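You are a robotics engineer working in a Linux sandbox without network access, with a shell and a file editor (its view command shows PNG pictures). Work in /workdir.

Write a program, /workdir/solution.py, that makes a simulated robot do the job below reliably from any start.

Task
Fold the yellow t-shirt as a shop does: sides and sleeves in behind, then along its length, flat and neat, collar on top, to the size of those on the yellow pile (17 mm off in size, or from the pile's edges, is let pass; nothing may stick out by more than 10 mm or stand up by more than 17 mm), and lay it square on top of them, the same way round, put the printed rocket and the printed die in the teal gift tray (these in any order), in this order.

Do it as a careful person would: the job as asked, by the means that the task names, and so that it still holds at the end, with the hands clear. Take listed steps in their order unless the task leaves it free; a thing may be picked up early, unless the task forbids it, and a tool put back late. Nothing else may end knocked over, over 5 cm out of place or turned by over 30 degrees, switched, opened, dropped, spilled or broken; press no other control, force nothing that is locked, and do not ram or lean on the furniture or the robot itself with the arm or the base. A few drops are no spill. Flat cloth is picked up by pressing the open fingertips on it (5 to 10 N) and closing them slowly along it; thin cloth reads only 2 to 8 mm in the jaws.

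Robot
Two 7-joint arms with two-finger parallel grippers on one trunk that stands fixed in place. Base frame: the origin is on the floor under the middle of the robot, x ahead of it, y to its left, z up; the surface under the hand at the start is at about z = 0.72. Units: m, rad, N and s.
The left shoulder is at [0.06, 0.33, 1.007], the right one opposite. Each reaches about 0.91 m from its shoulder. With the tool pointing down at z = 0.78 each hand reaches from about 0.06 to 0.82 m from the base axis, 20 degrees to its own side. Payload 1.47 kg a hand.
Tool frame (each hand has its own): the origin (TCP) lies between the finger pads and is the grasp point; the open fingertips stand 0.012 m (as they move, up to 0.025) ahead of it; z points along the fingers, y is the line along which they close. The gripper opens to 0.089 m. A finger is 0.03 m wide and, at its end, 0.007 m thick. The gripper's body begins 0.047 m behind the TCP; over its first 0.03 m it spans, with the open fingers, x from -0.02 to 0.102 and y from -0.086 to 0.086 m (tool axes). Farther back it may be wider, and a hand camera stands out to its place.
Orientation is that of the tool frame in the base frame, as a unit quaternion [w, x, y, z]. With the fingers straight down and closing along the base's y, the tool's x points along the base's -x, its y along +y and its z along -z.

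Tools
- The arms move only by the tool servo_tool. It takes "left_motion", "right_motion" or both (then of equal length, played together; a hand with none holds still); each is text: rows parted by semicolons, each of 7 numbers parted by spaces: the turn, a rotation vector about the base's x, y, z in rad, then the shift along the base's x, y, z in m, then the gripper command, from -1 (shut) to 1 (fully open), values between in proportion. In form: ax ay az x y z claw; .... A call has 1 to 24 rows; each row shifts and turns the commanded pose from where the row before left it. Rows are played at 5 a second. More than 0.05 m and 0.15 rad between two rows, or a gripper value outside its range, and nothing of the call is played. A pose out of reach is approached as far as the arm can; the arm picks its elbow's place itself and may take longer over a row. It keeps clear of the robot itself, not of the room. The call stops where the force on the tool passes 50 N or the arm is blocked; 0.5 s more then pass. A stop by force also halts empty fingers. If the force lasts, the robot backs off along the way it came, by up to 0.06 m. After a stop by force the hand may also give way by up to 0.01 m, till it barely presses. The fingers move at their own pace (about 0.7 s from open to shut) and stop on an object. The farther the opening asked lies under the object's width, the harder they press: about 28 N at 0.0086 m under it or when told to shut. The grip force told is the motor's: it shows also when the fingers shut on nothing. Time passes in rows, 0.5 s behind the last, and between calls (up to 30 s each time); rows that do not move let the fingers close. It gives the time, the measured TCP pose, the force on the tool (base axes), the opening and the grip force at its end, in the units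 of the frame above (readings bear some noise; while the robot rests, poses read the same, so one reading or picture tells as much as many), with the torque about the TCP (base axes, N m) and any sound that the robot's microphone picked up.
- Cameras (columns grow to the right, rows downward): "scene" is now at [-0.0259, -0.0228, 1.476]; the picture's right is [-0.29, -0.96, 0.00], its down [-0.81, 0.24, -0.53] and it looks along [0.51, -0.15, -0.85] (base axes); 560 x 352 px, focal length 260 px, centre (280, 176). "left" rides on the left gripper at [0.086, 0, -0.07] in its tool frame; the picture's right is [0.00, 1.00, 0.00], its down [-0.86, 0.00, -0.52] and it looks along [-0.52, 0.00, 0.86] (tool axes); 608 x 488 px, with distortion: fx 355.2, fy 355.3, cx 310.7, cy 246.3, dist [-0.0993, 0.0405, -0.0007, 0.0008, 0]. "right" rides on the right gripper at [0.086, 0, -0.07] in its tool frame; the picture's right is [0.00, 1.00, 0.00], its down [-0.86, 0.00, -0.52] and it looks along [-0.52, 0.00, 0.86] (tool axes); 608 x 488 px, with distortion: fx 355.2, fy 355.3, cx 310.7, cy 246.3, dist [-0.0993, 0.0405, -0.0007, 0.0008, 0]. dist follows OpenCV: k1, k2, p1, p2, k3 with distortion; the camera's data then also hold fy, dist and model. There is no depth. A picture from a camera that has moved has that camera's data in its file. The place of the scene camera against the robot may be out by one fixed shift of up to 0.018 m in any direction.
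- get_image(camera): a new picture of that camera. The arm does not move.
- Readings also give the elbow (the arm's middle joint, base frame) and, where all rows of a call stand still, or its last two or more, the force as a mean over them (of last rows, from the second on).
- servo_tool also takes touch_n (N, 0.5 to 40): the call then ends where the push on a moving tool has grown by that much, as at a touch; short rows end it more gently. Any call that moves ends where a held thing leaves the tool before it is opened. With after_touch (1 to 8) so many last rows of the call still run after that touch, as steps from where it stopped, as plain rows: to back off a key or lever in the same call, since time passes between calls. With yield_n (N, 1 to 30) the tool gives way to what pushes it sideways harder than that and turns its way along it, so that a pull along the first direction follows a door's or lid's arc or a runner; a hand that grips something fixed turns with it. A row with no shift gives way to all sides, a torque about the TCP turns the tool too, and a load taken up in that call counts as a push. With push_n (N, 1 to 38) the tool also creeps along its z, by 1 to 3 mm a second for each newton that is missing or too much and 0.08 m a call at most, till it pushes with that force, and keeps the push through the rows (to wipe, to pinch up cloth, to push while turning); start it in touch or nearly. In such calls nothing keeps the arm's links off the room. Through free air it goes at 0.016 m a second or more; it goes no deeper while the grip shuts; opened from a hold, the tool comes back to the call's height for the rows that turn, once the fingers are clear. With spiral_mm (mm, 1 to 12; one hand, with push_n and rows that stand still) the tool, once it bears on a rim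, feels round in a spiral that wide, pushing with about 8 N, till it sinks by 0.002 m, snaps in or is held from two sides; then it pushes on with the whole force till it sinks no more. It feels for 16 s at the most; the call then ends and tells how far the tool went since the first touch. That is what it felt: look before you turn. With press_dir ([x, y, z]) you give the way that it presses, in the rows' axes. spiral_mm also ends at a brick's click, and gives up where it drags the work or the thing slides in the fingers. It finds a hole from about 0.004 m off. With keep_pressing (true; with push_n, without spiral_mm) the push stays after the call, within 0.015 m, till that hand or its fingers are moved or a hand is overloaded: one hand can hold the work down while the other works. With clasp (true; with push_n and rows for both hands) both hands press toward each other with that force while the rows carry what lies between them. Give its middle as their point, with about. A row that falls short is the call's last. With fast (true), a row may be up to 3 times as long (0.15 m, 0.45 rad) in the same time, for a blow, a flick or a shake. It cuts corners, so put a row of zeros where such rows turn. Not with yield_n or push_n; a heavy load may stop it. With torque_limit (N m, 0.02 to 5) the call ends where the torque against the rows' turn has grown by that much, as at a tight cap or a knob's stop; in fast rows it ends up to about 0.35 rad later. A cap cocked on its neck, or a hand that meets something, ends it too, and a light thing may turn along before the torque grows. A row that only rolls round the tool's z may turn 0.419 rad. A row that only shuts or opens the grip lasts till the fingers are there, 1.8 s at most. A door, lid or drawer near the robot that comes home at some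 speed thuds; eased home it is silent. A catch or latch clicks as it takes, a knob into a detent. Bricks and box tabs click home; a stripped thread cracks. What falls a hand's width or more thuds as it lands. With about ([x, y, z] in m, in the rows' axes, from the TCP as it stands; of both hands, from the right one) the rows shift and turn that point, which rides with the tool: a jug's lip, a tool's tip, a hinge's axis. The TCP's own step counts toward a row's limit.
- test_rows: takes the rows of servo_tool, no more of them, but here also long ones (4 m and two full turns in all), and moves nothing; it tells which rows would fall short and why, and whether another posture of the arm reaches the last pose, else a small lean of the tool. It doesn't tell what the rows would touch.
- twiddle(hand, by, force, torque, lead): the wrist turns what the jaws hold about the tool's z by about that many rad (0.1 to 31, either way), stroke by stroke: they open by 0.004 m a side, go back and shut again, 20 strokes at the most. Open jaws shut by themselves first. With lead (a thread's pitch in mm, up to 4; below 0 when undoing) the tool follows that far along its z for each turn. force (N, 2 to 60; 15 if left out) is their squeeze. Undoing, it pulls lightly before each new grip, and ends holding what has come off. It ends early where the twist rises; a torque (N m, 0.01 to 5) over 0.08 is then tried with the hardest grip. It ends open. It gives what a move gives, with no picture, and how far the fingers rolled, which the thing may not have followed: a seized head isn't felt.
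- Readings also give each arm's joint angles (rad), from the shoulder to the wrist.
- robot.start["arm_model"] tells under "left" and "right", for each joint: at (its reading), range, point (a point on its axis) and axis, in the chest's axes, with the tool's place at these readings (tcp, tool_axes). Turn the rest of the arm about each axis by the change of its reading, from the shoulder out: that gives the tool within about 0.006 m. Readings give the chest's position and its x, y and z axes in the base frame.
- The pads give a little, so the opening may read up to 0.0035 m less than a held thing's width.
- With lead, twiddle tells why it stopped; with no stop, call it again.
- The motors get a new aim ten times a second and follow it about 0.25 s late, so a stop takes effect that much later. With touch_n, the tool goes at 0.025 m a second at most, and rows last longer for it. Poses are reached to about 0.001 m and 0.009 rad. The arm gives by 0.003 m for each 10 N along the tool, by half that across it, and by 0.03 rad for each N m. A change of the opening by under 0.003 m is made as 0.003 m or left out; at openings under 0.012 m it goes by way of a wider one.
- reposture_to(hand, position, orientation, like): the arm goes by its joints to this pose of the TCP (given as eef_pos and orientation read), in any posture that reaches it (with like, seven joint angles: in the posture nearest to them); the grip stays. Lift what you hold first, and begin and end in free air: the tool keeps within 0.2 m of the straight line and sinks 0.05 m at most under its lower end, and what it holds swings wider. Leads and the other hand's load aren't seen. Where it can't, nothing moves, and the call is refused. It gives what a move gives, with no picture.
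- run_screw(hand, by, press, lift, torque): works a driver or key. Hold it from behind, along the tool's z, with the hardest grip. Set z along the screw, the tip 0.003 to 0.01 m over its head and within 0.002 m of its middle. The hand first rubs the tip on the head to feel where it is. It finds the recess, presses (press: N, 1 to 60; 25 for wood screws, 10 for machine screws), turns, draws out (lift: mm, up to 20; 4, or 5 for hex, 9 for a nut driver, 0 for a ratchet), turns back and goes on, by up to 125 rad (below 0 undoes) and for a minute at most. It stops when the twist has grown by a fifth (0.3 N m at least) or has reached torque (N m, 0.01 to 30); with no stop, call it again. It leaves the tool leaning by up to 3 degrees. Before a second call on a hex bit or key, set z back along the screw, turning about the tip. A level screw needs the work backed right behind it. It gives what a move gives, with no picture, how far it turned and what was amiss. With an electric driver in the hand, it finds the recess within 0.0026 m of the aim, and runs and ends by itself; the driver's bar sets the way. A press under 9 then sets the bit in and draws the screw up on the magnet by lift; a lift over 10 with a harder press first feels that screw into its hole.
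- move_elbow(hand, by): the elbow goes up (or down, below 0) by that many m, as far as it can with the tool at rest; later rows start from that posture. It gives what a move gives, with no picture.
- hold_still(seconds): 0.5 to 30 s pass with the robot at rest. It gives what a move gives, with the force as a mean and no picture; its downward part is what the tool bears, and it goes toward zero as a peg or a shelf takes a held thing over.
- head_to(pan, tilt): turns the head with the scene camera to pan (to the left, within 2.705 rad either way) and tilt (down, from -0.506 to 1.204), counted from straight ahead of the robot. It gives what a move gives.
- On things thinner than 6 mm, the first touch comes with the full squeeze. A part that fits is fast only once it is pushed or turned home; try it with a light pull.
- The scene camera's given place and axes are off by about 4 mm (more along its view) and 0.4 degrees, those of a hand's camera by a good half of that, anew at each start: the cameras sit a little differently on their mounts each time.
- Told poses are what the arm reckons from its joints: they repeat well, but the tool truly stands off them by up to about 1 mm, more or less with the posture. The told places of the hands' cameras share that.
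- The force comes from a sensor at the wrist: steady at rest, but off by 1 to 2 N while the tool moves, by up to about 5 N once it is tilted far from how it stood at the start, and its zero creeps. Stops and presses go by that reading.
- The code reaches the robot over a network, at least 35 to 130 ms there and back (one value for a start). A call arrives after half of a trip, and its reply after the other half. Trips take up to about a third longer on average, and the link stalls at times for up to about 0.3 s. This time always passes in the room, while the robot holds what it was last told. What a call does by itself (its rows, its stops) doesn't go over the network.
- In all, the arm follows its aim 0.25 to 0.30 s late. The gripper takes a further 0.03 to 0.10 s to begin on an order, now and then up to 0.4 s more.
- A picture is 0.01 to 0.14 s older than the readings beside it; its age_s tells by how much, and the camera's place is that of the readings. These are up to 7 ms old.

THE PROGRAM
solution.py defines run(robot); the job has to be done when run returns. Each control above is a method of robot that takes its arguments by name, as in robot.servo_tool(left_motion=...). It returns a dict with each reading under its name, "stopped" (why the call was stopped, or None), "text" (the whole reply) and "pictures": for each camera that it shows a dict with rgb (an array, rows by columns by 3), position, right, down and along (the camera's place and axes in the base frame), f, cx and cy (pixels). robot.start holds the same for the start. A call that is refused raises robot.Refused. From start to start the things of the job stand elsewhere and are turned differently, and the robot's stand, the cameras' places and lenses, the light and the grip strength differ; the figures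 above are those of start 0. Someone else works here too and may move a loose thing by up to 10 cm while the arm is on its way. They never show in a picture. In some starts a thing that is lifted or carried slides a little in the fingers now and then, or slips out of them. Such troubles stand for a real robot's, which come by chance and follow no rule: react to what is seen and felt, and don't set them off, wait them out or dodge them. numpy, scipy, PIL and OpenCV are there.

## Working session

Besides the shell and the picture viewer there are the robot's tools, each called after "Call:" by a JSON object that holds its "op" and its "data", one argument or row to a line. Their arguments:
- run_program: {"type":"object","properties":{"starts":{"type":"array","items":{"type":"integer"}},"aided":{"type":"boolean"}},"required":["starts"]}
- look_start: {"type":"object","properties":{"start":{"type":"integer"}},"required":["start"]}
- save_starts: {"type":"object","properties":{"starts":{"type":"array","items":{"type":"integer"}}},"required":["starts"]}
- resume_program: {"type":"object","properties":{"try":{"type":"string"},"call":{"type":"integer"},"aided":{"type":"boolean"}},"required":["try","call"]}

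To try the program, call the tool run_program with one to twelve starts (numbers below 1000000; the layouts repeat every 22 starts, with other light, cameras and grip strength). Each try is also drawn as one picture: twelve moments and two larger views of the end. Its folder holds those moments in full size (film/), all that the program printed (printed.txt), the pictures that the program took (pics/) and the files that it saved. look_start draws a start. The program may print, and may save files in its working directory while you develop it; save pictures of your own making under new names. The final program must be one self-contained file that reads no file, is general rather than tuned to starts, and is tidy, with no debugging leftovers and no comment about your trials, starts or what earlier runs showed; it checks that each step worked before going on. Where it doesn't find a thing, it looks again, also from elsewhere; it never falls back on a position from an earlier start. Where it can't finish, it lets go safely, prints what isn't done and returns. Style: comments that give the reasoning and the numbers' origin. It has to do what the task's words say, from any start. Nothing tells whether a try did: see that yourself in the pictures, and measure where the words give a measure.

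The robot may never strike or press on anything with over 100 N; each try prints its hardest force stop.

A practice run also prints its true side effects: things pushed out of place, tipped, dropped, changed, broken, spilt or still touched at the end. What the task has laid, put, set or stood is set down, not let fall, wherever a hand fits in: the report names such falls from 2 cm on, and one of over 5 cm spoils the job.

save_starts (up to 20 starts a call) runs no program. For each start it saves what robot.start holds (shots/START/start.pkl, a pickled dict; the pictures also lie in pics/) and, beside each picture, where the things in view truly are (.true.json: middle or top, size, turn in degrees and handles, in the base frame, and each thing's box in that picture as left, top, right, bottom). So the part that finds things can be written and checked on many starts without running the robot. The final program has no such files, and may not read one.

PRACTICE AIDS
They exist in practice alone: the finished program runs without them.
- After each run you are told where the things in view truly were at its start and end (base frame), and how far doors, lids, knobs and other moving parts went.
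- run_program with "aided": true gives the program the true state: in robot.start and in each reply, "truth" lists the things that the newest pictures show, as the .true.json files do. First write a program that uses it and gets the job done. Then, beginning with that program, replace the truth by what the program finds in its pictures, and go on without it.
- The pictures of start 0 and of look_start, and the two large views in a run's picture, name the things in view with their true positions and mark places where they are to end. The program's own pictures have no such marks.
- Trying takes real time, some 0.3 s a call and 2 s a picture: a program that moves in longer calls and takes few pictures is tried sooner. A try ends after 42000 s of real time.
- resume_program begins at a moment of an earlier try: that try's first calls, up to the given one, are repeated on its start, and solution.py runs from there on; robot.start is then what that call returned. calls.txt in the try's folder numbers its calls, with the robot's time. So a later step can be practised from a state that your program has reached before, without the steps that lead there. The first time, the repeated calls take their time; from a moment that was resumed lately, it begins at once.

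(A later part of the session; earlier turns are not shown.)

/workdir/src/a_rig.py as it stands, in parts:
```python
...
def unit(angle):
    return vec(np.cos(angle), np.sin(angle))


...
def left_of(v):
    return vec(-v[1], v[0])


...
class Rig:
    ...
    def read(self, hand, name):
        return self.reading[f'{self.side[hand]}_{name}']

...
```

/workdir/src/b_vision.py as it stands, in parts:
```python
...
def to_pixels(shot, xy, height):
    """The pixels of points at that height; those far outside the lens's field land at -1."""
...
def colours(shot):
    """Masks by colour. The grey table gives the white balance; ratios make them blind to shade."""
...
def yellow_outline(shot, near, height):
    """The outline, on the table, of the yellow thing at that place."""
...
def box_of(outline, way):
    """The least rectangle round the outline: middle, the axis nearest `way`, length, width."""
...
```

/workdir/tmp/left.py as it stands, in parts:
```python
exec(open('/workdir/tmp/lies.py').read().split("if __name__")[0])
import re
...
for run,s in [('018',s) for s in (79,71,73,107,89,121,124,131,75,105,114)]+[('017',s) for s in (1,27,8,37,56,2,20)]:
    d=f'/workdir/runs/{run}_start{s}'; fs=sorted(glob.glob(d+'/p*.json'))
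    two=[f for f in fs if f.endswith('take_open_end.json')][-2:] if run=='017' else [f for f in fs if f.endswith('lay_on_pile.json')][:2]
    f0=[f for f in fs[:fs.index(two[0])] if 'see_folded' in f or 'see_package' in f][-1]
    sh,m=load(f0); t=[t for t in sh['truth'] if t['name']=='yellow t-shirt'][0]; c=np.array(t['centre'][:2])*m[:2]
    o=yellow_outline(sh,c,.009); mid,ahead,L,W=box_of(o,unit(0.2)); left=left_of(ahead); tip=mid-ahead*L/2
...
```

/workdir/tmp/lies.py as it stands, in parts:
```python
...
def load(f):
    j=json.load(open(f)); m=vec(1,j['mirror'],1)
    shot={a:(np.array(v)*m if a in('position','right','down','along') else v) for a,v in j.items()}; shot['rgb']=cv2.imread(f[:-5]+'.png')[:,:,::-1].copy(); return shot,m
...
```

```bash
cd /workdir; cat src/a_rig.py src/b_vision.py src/c_steps.py > tmp/final.py; cat > tmp/left2.py <<'E'
exec(open('/workdir/tmp/lies.py').read().split("if __name__")[0])
for run,s in [('018',s) for s in (79,71,73,107,89,121,124,131,75,105,114)]+[('017',s) for s in (1,27,8,37,56,2,20,28,54,38,47,4)]:
    d=f'/workdir/runs/{run}_start{s}'; fs=sorted(glob.glob(d+'/p*.json'))
    two=[f for f in fs if f.endswith('take_open_end.json')][-2:] if run=='017' else [f for f in fs if f.endswith('lay_on_pile.json')][:2]
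    f0=[f for f in fs[:fs.index(two[0])] if 'see_folded' in f or 'see_package' in f][-1]
    sh,m=load(f0); t=[t for t in sh['truth'] if t['name']=='yellow t-shirt'][0]; c=np.array(t['centre'][:2])*m[:2]
    o=yellow_outline(sh,c,.009); mid,ahead,L,W=box_of(o,unit(0.2)); left=left_of(ahead); tip=mid-ahead*L/2
    out=[]
    for f in two:
        sh,m=load(f); a=np.arange(0,.08,.002); b=np.arange(.1,-.1,-.002)
        g=tip+a[:,None,None]*ahead+b[None,:,None]*left
        y=cv2.remap(colours(sh)['yellow'].astype(np.float32),to_pixels(sh,g,.002),None,cv2.INTER_LINEAR)*4
        out.append(' '.join('%4.0f'%y[i:i+5].sum() for i in range(0,40,5)))
    print(run,'%3d'%s,' | '.join(out))
E
python3 tmp/left2.py; python3 tmp/left.py
```

```text
018  79    0    0   37  231  598  975 1171 1224 |    0    0   23  292  164  162  152    0
018  71    0    5  537  904  929 1094 1133 1090 |    0  203  235  312  296   90    0    0
018  73    0    0    0    0    0    0  153  971 |    0    0    0    0    0    0    0    0
018 107    0    0    0    0  310 1050 1285 1148 |    0    0    0    0    0    0    0    0
018  89    0    0    0    0    0  975 1380 1344 |    0    0    0    0    0    0    0    0
018 121    0    0    0    0    0    0  182 1063 |    0    0    0    0    0    0    0    0
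018 124    0    0    0    0    0  470  808 1286 |    0    0    0    0   68  246    0    0
018 131    0    0    0    0    0    0    0  823 |    0    0    0    0    0    0    0    0
018  75    0    0  251  997 1303 1320 1320 1315 |    0    0    0    0    0    0    0   10
018 105    0    0    4  268  852  859 1193 1260 |    0    0    0    0    0    0    0  111
018 114    0   29  757 1090 1262 1280 1280 1280 |    0    0    0    0    0    0    0    0
017   1    0    0    0    0    0    0    4  776 |    0    0    0    0    0    0    0    0
017  27    0    0    0    0    0  348  455  805 |    0    0    0    0    0    0   48  287
017   8    0    0    0    0  266 1090 1121  681 |    0    0    0    0    0    0    0    0
017  37    0    0    0    0    0    8  217  816 |    0    0    0    0    0    0    0    0
017  56    0    0    0    0    0  108  713 1038 |    0    0    0    0    0    0    0    0
017   2    0    0    0  434 1250 1358 1360 1066 |    0    0    0    0    0    0    0   21
017  20    0    0    0    0  592 1211 1159 1085 |    0    0    0    0    0    0   89  934
017  28    0    0  169  605 1098 1209 1331 1360 |    0    0    0    0    0    0    0  230
017  54    0    0    0    0    0    3  933  951 |    0    0    0    0    0    0    0  178
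017  38    0    0    0  846 1292 1378 1380 1379 |    0    0    0    0    0    0    0   20
017  47    0    0    0  488  688  888 1053 1207 |    0    0    0    0    0    0    0  139
017   4    0    0    0  253 1088 1102 1341 1380 |    0    0    0    0    0    0  132  382
```

View /workdir/tmp/o.png

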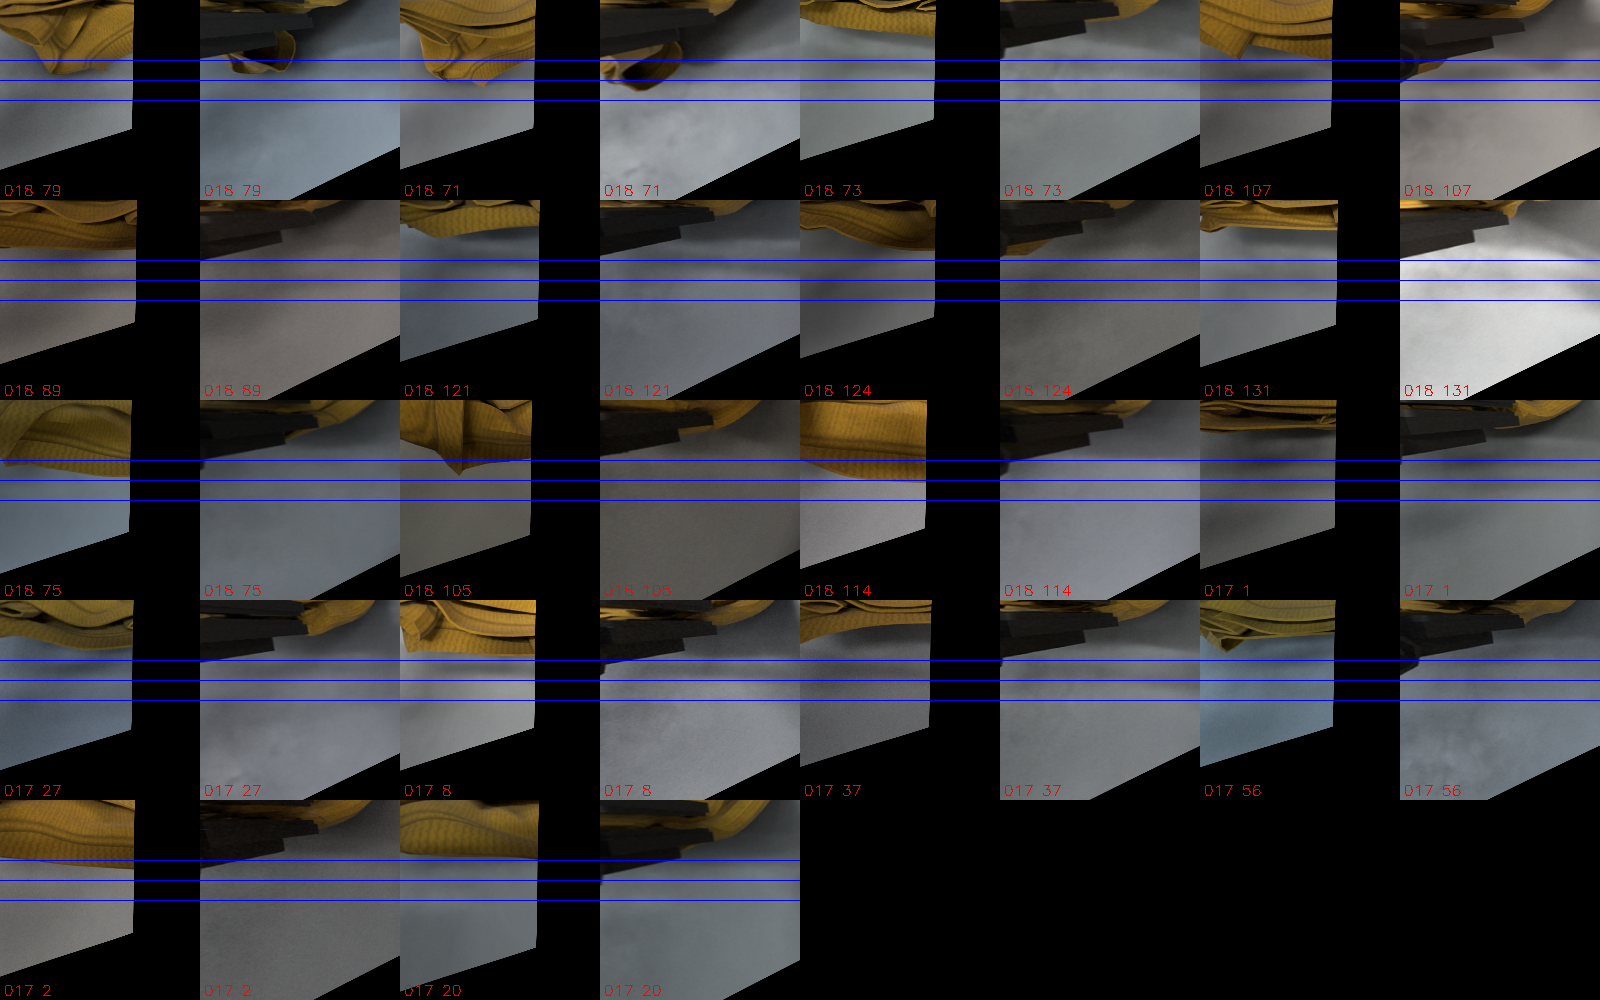

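```bash
cd /workdir; n=$(grep -n "TROUBLE OutOfReach" runs/018_start88/log.txt | cut -d: -f1); sed -n "$((n-32)),$((n))p" runs/018_start88/log.txt | cut -c1-230 | sed 's/ T=.*//'; for s in 88 131 107 124 121 89 73 75 105 114; do echo == $s; grep -A14 -E "plan_pushes \[[0-9.]+, \[Push\(side $( [ $((s%22)) = 9 -o $((s%22)) = 17 -o $((s%22)) = 4 ] && echo 1 || echo 3) 0.[123]" runs/018_start$s/log.txt | grep -E "^      o \[.* -0.00" | head -4 | sed 's/ T=.*//; s/F=.*q=/q=/'; done
```

```text
240.4 4764 onto_pile.slide_pile n=2
      o [ 0.481 -0.594  0.052 -1.222 -0.031  0.078] F=[-0.1, 0.0, 0.2] o=0.0889 q=-1.2 0.5 0.7 2.0 -0.4 0.8 -2.3
244.2 4776 onto_pile.slide_pile n=2
      o [ 0.481 -0.594 -0.007 -1.222 -0.031  0.078] F=[0.3, -0.1, 0.0] o=0.0889 q=-1.2 0.6 0.6 2.0 -0.5 0.7 -2.2
247.2 4794 onto_pile.slide_pile n=11
      o [ 0.437 -0.482 -0.007 -1.248 -0.029  0.075] F=[-0.1, 0.0, 0.2] o=0.0889 q=-1.2 0.4 0.7 2.4 -0.4 0.5 -2.0
248.7 4799 onto_pile.slide_pile.rise n=4
      o [ 0.438 -0.482  0.15  -1.251 -0.025  0.072] F=[0.4, -0.2, 0.1] o=0.0889 q=-1.4 -0.1 1.0 2.3 0.2 0.9 -2.4
252.8 4812 onto_pile.slide_pile.see_pile.look.travel n=16
      i [0.46  0.33  0.22  3.142 0.002 0.   ] F=[0.2, -0.2, -0.3] o=0.0247 q=0.1 -0.2 -0.1 2.3 -0.0 1.1 0.0
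      o [ 0.364 -0.362  0.258 -3.244  0.45  -0.047] F=[0.0, 0.2, -0.1] o=0.0889 q=-1.1 -1.4 0.6 2.8 1.0 1.4 -0.8
PIC p20_onto_pile-slide_pile-see_pile ('yellow t', [0.629, -0.076, 0.731], None, 0.76) ('folded y', [0.395, -0.368, 0.751], -69.0, None) ('folded y', [0.405, -0.365, 0.73], -70.0, None)
LOG print_of [ 0.377 -0.37 ]
LOG see_pile Pile([ 0.393 -0.366] 21.3 0.218 0.180 [ 0.377 -0.37 ])
LOG plan_pushes [0.062, [Push(side 3 0.220 -0.03), Push(side 1 0.220 -0.03)]]
256.0 4824 onto_pile.slide_pile.travel n=10
      o [ 0.349 -0.253  0.129 -4.343  0.052 -0.137] F=[0.0, -0.2, 0.4] o=0.0889 q=-1.0 -1.6 1.2 2.7 1.2 1.6 0.6
256.8 4827 onto_pile.slide_pile n=2
      o [ 0.349 -0.253  0.122 -4.342  0.052 -0.137] F=[0.0, 0.2, 0.3] o=0.0889 q=-1.0 -1.6 1.2 2.7 1.2 1.6 0.6
   TEXT ["right hand out of reach, approached as far as the arm can: row 1 (row 1: the arm would meet the robot's body; short by 0.03 m and 0.0 rad)"]
257.7 4829 onto_pile.slide_pile n=2
      o [ 0.349 -0.253  0.118 -4.342  0.052 -0.137] F=[0.2, 0.0, 0.3] o=0.0889 q=-1.0 -1.6 1.2 2.7 1.2 1.6 0.6
   TEXT ["right hand out of reach, approached as far as the arm can: row 1 (row 1: the arm would meet the robot's body; short by 0.03 m and 0.0 rad)"]
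258.5 4832 onto_pile.slide_pile n=2
      o [ 0.349 -0.253  0.118 -4.342  0.052 -0.137] F=[0.3, 0.1, 0.3] o=0.0889 q=-1.0 -1.6 1.2 2.7 1.2 1.6 0.6
   TEXT ["right hand out of reach, approached as far as the arm can: row 1 (row 1: the arm would meet the robot's body; short by 0.032 m and 0.0 rad)"]
259.4 4835 onto_pile.slide_pile n=2
      o [ 0.349 -0.253  0.118 -4.342  0.052 -0.137] F=[0.2, -0.1, 0.4] o=0.0889 q=-1.0 -1.6 1.2 2.7 1.2 1.6 0.6
   TEXT ["right hand out of reach, approached as far as the arm can: row 1 (row 1: the arm would meet the robot's body; short by 0.032 m and 0.0 rad)"]
260.2 4838 onto_pile.slide_pile n=2
      o [ 0.349 -0.253  0.118 -4.342  0.052 -0.137] F=[0.3, -0.1, 0.3] o=0.0889 q=-1.0 -1.6 1.2 2.7 1.2 1.6 0.6
   TEXT ["right hand out of reach, approached as far as the arm can: row 1 (row 1: the arm would meet the robot's body; short by 0.032 m and 0.0 rad)"]
TROUBLE OutOfReach ('an arm cannot get where it is needed',) onto_pile.slide_pile
== 88
      o [ 0.353 -0.26  -0.006 -4.349  0.053 -0.139] q=-1.1 -0.9 1.8 2.7 1.3 0.7 0.7
      o [ 0.431 -0.465 -0.005 -4.37   0.056 -0.14 ] q=-2.0 -0.9 1.9 2.5 1.3 0.7 0.1
      o [ 0.35  -0.254 -0.006 -4.324  0.061 -0.142] q=-1.1 -1.0 1.7 2.7 1.4 0.9 0.7
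      o [ 0.396 -0.364 -0.006 -4.356  0.053 -0.141] q=-1.5 -1.1 1.8 2.6 1.4 0.9 0.3
== 131
      o [ 0.344 -0.256 -0.005 -4.234  0.064 -0.133] q=-0.9 0.1 1.1 2.8 -0.8 0.3 2.0
      o [ 0.461 -0.484 -0.005 -4.573  0.018 -0.154] q=-1.1 0.4 0.7 2.4 -0.9 0.5 1.8
== 107
      o [ 0.388 -0.255 -0.006 -4.253  0.064 -0.136] q=-1.7 -0.3 2.1 2.7 0.4 0.3 1.2
      o [ 0.515 -0.528 -0.006 -4.484  0.031 -0.145] q=-2.7 -0.6 2.4 2.2 0.6 0.5 0.6
== 124
      o [ 0.361 -0.255 -0.005 -1.207  0.047 -0.144] q=-0.0 0.1 0.3 2.8 -0.6 0.3 -1.1
      o [ 0.443 -0.459 -0.006 -1.501  0.005 -0.153] q=-0.4 0.3 0.1 2.5 -0.5 0.3 -1.5
== 121
      o [ 0.356 -0.276 -0.006 -4.349  0.048 -0.142] q=-1.5 -0.2 1.9 2.9 0.2 0.2 1.4
      o [ 0.406 -0.407 -0.006 -4.369  0.054 -0.146] q=-2.3 -0.3 2.2 2.7 0.4 0.2 0.9
      o [ 0.348 -0.268 -0.005 -4.332  0.057 -0.138] q=-1.1 -0.9 1.7 2.8 1.4 0.8 0.6
      o [ 0.415 -0.434 -0.005 -4.366  0.051 -0.143] q=-1.8 -1.0 1.8 2.6 1.4 0.8 0.1
== 89
      o [ 0.336 -0.268 -0.008 -4.212 -0.016  0.028] q=0.1 0.0 0.1 2.9 0.1 0.2 1.2
      o [ 0.451 -0.466 -0.005 -4.656  0.01  -0.144] q=-0.2 0.3 -0.1 2.5 -0.3 0.3 1.5
== 73
      o [ 0.372 -0.326 -0.006 -4.199  0.069 -0.133] q=-1.1 0.2 1.0 2.8 -0.9 0.3 1.9
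      o [ 0.482 -0.499 -0.006 -4.664  0.005 -0.149] q=-1.1 0.5 0.7 2.3 -0.9 0.6 1.9
== 75
      o [ 0.378 -0.256 -0.005 -4.372  0.054 -0.149] q=-1.7 -0.2 2.1 2.8 0.2 0.3 1.5
      o [ 0.475 -0.54  -0.005 -4.431  0.042 -0.147] q=-2.7 -0.6 2.4 2.3 0.7 0.4 0.4
      o [ 0.626 -0.357 -0.006 -4.59   0.02  -0.143] q=-0.4 0.7 0.5 1.8 -0.7 0.7 1.9
      o [ 0.648 -0.552 -0.007 -4.491  0.04  -0.142] q=-0.7 0.8 0.4 1.6 -0.7 0.8 1.4
== 105
      o [ 0.437 -0.314 -0.006 -1.652 -0.009 -0.147] q=-0.1 0.2 0.2 2.5 -0.5 0.4 -1.0
      o [ 0.421 -0.532 -0.006 -1.649 -0.01  -0.146] q=-0.6 0.3 0.1 2.5 -0.5 0.3 -1.6
      o [ 0.421 -0.532  0.15  -1.649 -0.009 -0.147] q=-0.6 -0.1 0.1 2.4 -0.2 0.8 -1.8
      o [ 0.615 -0.426 -0.005 -4.881 -0.029 -0.145] q=-0.3 0.7 0.2 1.8 -0.4 0.7 1.9
== 114
      o [ 0.422 -0.294  0.13  -1.579 -0.003 -0.15 ] q=-0.2 -0.2 0.4 2.5 -0.1 0.8 -1.3
      o [ 0.422 -0.294  0.055 -1.582 -0.005 -0.149] q=-0.2 0.0 0.4 2.6 -0.3 0.6 -1.2
      o [ 0.422 -0.295 -0.006 -1.582 -0.004 -0.147] q=-0.3 0.2 0.4 2.6 -0.6 0.4 -0.9
      o [ 0.42  -0.534 -0.006 -1.703 -0.02  -0.148] q=-0.7 0.3 0.2 2.5 -0.5 0.4 -1.5
```

```bash
cd /workdir; cat tmp/plan_test.py | head -50; cat tmp/mock.py | head -70; cat tmp/lint.py | head -30
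```

```text
"""offline: plan op1 place, swing, station, pushes for stored survey pictures; draws a map"""
import sys,glob,json,cv2,numpy as np,time,pickle,os
exec(''.join(open('/workdir/src/'+f).read() for f in ('a_rig.py','b_vision.py','c_steps.py')))
np.set_printoptions(precision=3,suppress=True,linewidth=170)
def say(*a): print('   ',*a)
def load(f):
    j=json.load(open(f)); m=vec(1,j['mirror'],1); s={a:(np.array(v) if a in('position','right','down','along') else v) for a,v in j.items()}
    s['rgb']=cv2.imread(f[:-5]+'.png')[:,:,::-1]; return s
seen={}
for d in sorted(glob.glob('/workdir/runs/0[01][0-9]_*')):
    if len(glob.glob(d+'/p0[1-4]*.json'))==4 and int(d.split('/')[-1][:3])>=9 and int(d.split('/')[-1][:3]) not in (15,16): seen[int(d.split('start')[-1])%22]=d
tiles=[]
for lay,d in sorted(seen.items()):
    if len(sys.argv)>1 and str(lay) not in sys.argv[1].split(','): continue
    shots=[load(f) for f in sorted(glob.glob(d+'/p0[1-4]*.json'))]
    L=Layout.__new__(Layout); L.take_from(shots); m=1
    if L.pile.mean(0)[1]>0:
        m=-1
        for s in shots: s.update({n:s[n]*(1,-1,1) for n in ('position','right','down','along')})
        L.take_from(shots)
    shirt=L.shirt; t0=time.time()
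    line = shirt.middle + 0.1; near, far = span(shirt.outline, shirt.axis, line); across = line - shirt.outline @ shirt.inward
    shape = np.stack([shirt.outline @ shirt.axis - (near + far) / 2, np.where(across > 0, across, -0.07)], 1)
    middle, along, crowding = plan_place(shape, L.obstacles(), L.edge, not shirt.collar_far)
    t=[t for s in shots for t in s['truth'] or [] if 'folded' in t['name']]
    if t:
        t=max(t,key=lambda t:t['centre'][2]); c=unit(np.radians(t['yaw']+90))*(1,m); home=Pile(vec(*t['centre'][:2])*(1,m),c*np.sign(c[0])*(1 if shirt.collar_far else -1),0.218,0.179)
    else:
        b=box_of(L.pile,unit(0 if shirt.collar_far else PI)); home=Pile(b[0],b[1],0.218,0.179)
    print(lay,'F' if shirt.collar_far else 'N','place',middle,round(np.degrees(azimuth(along))),'crowd',round(crowding,3),'home',home.middle,round(np.degrees(azimuth(home.collar))))
    box=(middle - along * 0.105 + left_of(along) * 0.09,-along,0.222,0.186)
    path,station=plan_swing(box,home,L.obstacles(),L.edge)
    hitch,h=path[-1]; pk=rectangle(hitch-unit(h)*0.091,unit(h),0.222,0.186)
    things=[o for n,o in L.obstacles().items() if n!='pile']; bounds=vec(L.edge+0.07,min(home.middle[1],-0.6)-0.01)
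    st=Pile(station.middle,station.collar,0.218,0.179)
    p1=plan_pushes(home,st,np.concatenate([pk,*things]),bounds)[1]; p2=plan_pushes(st,home,np.concatenate(things),bounds)[1]
    e=hitch-unit(h)*(0.202-0.035)+left_of(unit(h))*.075; g=edge_grip(INNER,e-unit(h)*.035,unit(h),.036,0,tilt=(.1,.1)); print('    INNER pinch lean',round(float(g.pose[4:6]@left_of(unit(h))),2),'lay leans',[round(norm(within_reach(INNER,pose(m-0.075*unit(a),hh,0,l+sp*unit(a)),unit(a))[4:6]-l),2) for m,hh,a,l,sp in laying(st,.225)])
    print('    leans',[[round(float(q[4:6]@unit(p.heading)),2) for q in (p.pose(0,0.022),p.pose(1))] for p in p1+p2],[int(p.camera_behind) for p in p1+p2],'t',round(time.time()-t0,1))
    im=np.full((260,400,3),255,np.uint8)
    def px(p): p=np.atleast_2d(p); return np.stack([(0.3-p[:,1])/0.003,(0.95-p[:,0])/0.003],1).astype(np.int32)
    def poly(p,c): cv2.polylines(im,[px(p)],True,c,1)
    for o in things: poly(o,(0,0,255))
    poly(rectangle(*box),(200,200,200))
    for hh,a in path[:-1:2]: poly(rectangle(hh-unit(a)*0.091,unit(a),0.222,0.186),(230,230,200))
    poly(pk,(0,160,255)); poly(rectangle(home.middle,home.collar,.218,.179),(0,0,0)); poly(rectangle(st.middle,st.collar,.218,.179),(0,150,0))
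    for ps,c in ((p1,(255,0,0)),(p2,(255,0,255))):
        for p in ps: cv2.arrowedLine(im,tuple(px(p.pose(0,0.022)[:2])[0].tolist()),tuple(px(p.pose(1)[:2])[0].tolist()),c,1)
    poly(np.array([[L.edge,0.3],[L.edge,-0.9]]),(100,100,100)); cv2.putText(im,str(lay),(3,15),0,0.5,(0,0,0)); tiles.append(im)
while len(tiles)%4: tiles.append(np.zeros_like(tiles[0]))
cv2.imwrite('/workdir/tmp/a.png',np.vstack([np.hstack(tiles[i:i+4]) for i in range(0,len(tiles),4)]))
"""mock.py RUNDIR: smoke test of solution.py with an ideal robot and the pictures of an earlier run"""
import sys, os, glob, json, pickle, traceback, cv2, numpy as np
from scipy.spatial.transform import Rotation as R
d = os.path.abspath(sys.argv[1]); s = int(d.split('start')[-1])
os.makedirs(f'/workdir/tmp/mock_start{s}', exist_ok=True); os.chdir(f'/workdir/tmp/mock_start{s}')
files = sorted(glob.glob(d + '/p*.json'))
def pick(*keys, no=()): return [f for f in files if any(k in os.path.basename(f) for k in keys) and not any(k in os.path.basename(f) for k in no)]
piles = pick('see_pile')
Q = {'Layout': files[:4], 'take_fold_line': files[:1] + pick('seen_at'), 'fold_second_side': pick('fold_second_side'), 'fold_in_length': pick('fold_in_length'),
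     'see_folded': pick('see_package'), 'see_pile': piles[:1], 'lay_on_pile': pick('lay_on_pile', no=['see_package']), 'put_in_tray': pick('put_in_tray'), 'find': pick('find'), 'stereo': files[:1]}
class Refused(Exception): pass
class Robot:
    Refused = Refused
    def __init__(s):
        s.start = pickle.load(open('/workdir/shots/0/start.pkl', 'rb')); s.t = 0
        s.p = {h: np.array(s.start[h + '_eef_pos']) for h in ('left', 'right')}
        s.r = {h: R.from_quat(np.roll(s.start[h + '_orientation'], -1)) for h in s.p}
        s.yaw = dict.fromkeys(s.p, 0.); s.o = dict.fromkeys(s.p, .089); s.calls = 0
    def reply(s, push=False):
        L = {'t': s.t, 'stopped': None, 'text': ''}
        for h, sg in (('left', 1), ('right', -1)):
            az = np.arctan2(s.p[h][1] - .33 * sg, s.p[h][0] - .06)
            L.update({h + '_eef_pos': list(s.p[h]), h + '_orientation': list(np.roll(s.r[h].as_quat(), 1)), h + '_contact_force': [0, 0, 6 * push], h + '_torque': [0, 0, 0],
                      h + '_opening': s.o[h], h + '_joint angles': [-sg * az, 0, 0, 1, 0, 1, sg * (s.yaw[h] - az) - np.pi]})
        return L
    def servo_tool(s, left_motion=None, right_motion=None, **o):
        names = [f.name for f in traceback.extract_stack()]; s.calls += 1
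        if left_motion and right_motion: assert left_motion.count(';') == right_motion.count(';')
        for h, m in (('left', left_motion), ('right', right_motion)):
            if not m: continue
            rows = np.array([[float(v) for v in r.split()] for r in m.split(';')]); assert len(rows) <= 24
            for r in rows:
                assert np.linalg.norm(r[:3]) <= .15 and np.linalg.norm(r[3:6]) <= .05 and abs(r[6]) <= 1, r
                s.p[h] = s.p[h] + r[3:6]; s.r[h] = R.from_rotvec(r[:3]) * s.r[h]; s.yaw[h] += r[2]
                s.o[h] = max((r[6] + 1) / 2 * .089, .025 if 'put_in_tray' in names else .006)
        s.t += .5 + .2 * len(rows)
        return s.reply('push_n' in o)
    def reposture_to(s, **k): return s.reply()
    def get_image(s, camera):
        names = [f.name for f in traceback.extract_stack()][::-1]
        key = next((n for n in names if n in Q), 'Layout')
        f = Q[key].pop(0) if len(Q[key]) > 1 else Q[key][0]
        j = json.load(open(f)); j['rgb'] = cv2.imread(f[:-5] + '.png')[:, :, ::-1].copy(); t = j.pop('truth'); j.pop('mirror')
        if key == 'see_pile':
            import inspect
            fr = next(x.frame for x in inspect.stack() if x.function == 'see_pile'); near, collar = fr.f_locals['near'], fr.f_locals['collar']
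            if collar is not None:
                home = next(x.frame for x in inspect.stack() if x.function == 'onto_pile').f_locals['home']; m = fr.f_locals['rig'].mirror
                rot = R.from_rotvec([0, 0, m[1] * (np.arctan2(collar[1], collar[0]) - np.arctan2(home.collar[1], home.collar[0]))])
                j['position'] = rot.apply(np.array(j['position']) - np.r_[home.middle, 0] * m) + np.r_[near, 0] * m
                for a in ('right', 'down', 'along'): j[a] = rot.apply(j[a])
        return {'pictures': {camera: j}, 'truth': t}
G = {'__name__': 'solution'}
exec(compile(open('/workdir/solution.py').read(), '/workdir/solution.py', 'exec'), G)
r = Robot(); G['run'](r); print('calls', r.calls, 'time', round(r.t))
import ast, sys, builtins, symtable
src = open(sys.argv[1]).read()
tree = ast.parse(src)
top = symtable.symtable(src, 'x', 'exec')
glob = {s.get_name() for s in top.get_symbols() if s.is_assigned() or s.is_imported() or s.is_namespace()}
used = set()
def walk(t, path):
    for s in t.get_symbols():
        n = s.get_name()
        if s.is_global() and s.is_referenced():
            used.add(n)
            if n not in glob and not hasattr(builtins, n): print('UNDEFINED', path, n)
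        if t.get_type() == 'function' and s.is_local() and not s.is_referenced() and not n.startswith(('_', '.')):
            # may be referenced in children as free
            def free_in(tt):
                return any(any(x.get_name() == n and x.is_free() for x in c.get_symbols()) or free_in(c) for c in tt.get_children())
            if not free_in(t): print('unused local', path, n)
    for c in t.get_children(): walk(c, path + '.' + c.get_name())
walk(top, '')
for s in top.get_symbols():
    if s.is_referenced(): used.add(s.get_name())
print('unused globals', sorted(glob - used))
attrs = {n.attr for n in ast.walk(tree) if isinstance(n, ast.Attribute) and isinstance(n.ctx, ast.Load)}
for n in ast.walk(tree):
    if isinstance(n, ast.ClassDef):
        for f in n.body:
            if isinstance(f, ast.FunctionDef) and not f.name.startswith('__') and f.name not in attrs: print('unused method', n.name, f.name)
stored = {n.attr for n in ast.walk(tree) if isinstance(n, ast.Attribute) and isinstance(n.ctx, ast.Store)}
print('unused attrs', stored - attrs)
for i, l in enumerate(src.split('\n'), 1):
```

```bash
cd /workdir; cat tmp/hem.py | head -30; python3 tmp/hem.py 018; grep -h "LOG see_folded" runs/018_start{73,79,71,88,107,89,121,124,131,75,105,114}/log.txt | sed 's/.*\], \([0-9.]*, [0-9.]*\)\]\]/\1/' | paste - - - | head -14
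```

```text
"""hem.py run: hem and fold against the neck at each look (truth)"""
import sys,glob,json,numpy as np
run=sys.argv[1]
for d in sorted(glob.glob(f'/workdir/runs/{run}_start*'),key=lambda d:(int(d.split('start')[-1])%22 in (2,3,4,6,9,10,16,17,20))):
    s=int(d.split('start')[-1]); out=[]
    fs=sorted(glob.glob(d+'/p*.json'))
    pk=[f for f in fs if 'see_folded' in f]; pl=[f for f in fs if 'see_pile' in f and 'slide' not in f][2:]
    for f in pk[:1]+pk[-1:]+pl:
        T=json.load(open(f))['truth']
        if not T: continue
        t=[t for t in T if t['name']=='yellow t-shirt'][0]
        C=np.array(t['corners'])[:,:2]; n=np.array(t['neck'][:2]); o=np.argsort(-np.linalg.norm(C-n,axis=1)); F=C[o[:2]]
        e=F[0]-F[1]; w=np.linalg.norm(e); a=np.array([-e[1],e[0]])/w; a*=np.sign(a@(n-F[0]))
        H=(np.array(t['own_corners'])[:2,:2]-n)@a
        out.append('%s fold %3.0f hem %3.0f %3.0f z%2.0f'%('pile' if 'see_pile' in f else 'tbl',1e3*(n-F[0])@a,*(1e3*H),1e3*(t['top_z']-(.762 if 'see_pile' in f else .72))))
    print('%2d'%s,'FN'[s%22 in (2,3,4,6,9,10,16,17,20)],' | '.join(out))
131 F tbl fold 211 hem -20 -20 z42 | tbl fold 214 hem -23 -22 z41 | pile fold 188 hem  -3  -2 z39
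73 F tbl fold 208 hem  -5 -20 z38 | tbl fold 213 hem -10 -24 z40 | pile fold 194 hem  14  -7 z34
107 F tbl fold 204 hem  -0  -6 z46 | tbl fold 207 hem  -5 -11 z46 | pile fold 191 hem  17   9 z38
124 F tbl fold 220 hem -25 -28 z40 | tbl fold 220 hem -28 -35 z41 | pile fold 200 hem  -3  -8 z36
79 F tbl fold 200 hem  -2 -22 z55 | tbl fold 203 hem  -5 -31 z50 | pile fold 153 hem -99 -74 z57
71 F tbl fold 205 hem  -7 -12 z38 | tbl fold 210 hem -11 -15 z37 | pile fold 154 hem -94 -23 z52
89 F tbl fold 212 hem -16 -24 z36 | tbl fold 216 hem -19 -28 z39 | pile fold 201 hem   1  -6 z32
88 F tbl fold 211 hem -21 -24 z40 | tbl fold 214 hem -24 -27 z40 | pile fold 214 hem -24 -27 z-2
121 F tbl fold 208 hem -17 -22 z40 | tbl fold 210 hem -19 -25 z40 | pile fold 198 hem   1  -5 z31
75 N tbl fold 195 hem -26 -19 z49 | tbl fold 196 hem -23 -16 z45 | pile fold 199 hem -16 -14 z39
105 N tbl fold 214 hem -35 -34 z36 | tbl fold 216 hem -34 -34 z36 | pile fold 197 hem -15 -11 z34
114 N tbl fold 207 hem -28 -32 z47 | tbl fold 202 hem -27 -30 z44 | pile fold 208 hem -18 -26 z32
0.231, 0.192	0.239, 0.184	0.238, 0.184
0.227, 0.185	0.232, 0.189	0.232, 0.189
0.231, 0.186	0.234, 0.185	0.233, 0.186
0.234, 0.187	0.240, 0.185	0.224, 0.188
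0.225, 0.191	0.225, 0.192	0.232, 0.189
0.237, 0.185	0.237, 0.185	0.232, 0.184
0.239, 0.182	0.238, 0.182	0.234, 0.184
0.237, 0.182	0.237, 0.182	0.232, 0.187
0.235, 0.181	0.234, 0.181	0.233, 0.189
0.231, 0.187	0.231, 0.188	0.233, 0.192
0.223, 0.194	0.224, 0.194	0.227, 0.196
0.226, 0.200	0.226, 0.200	
```

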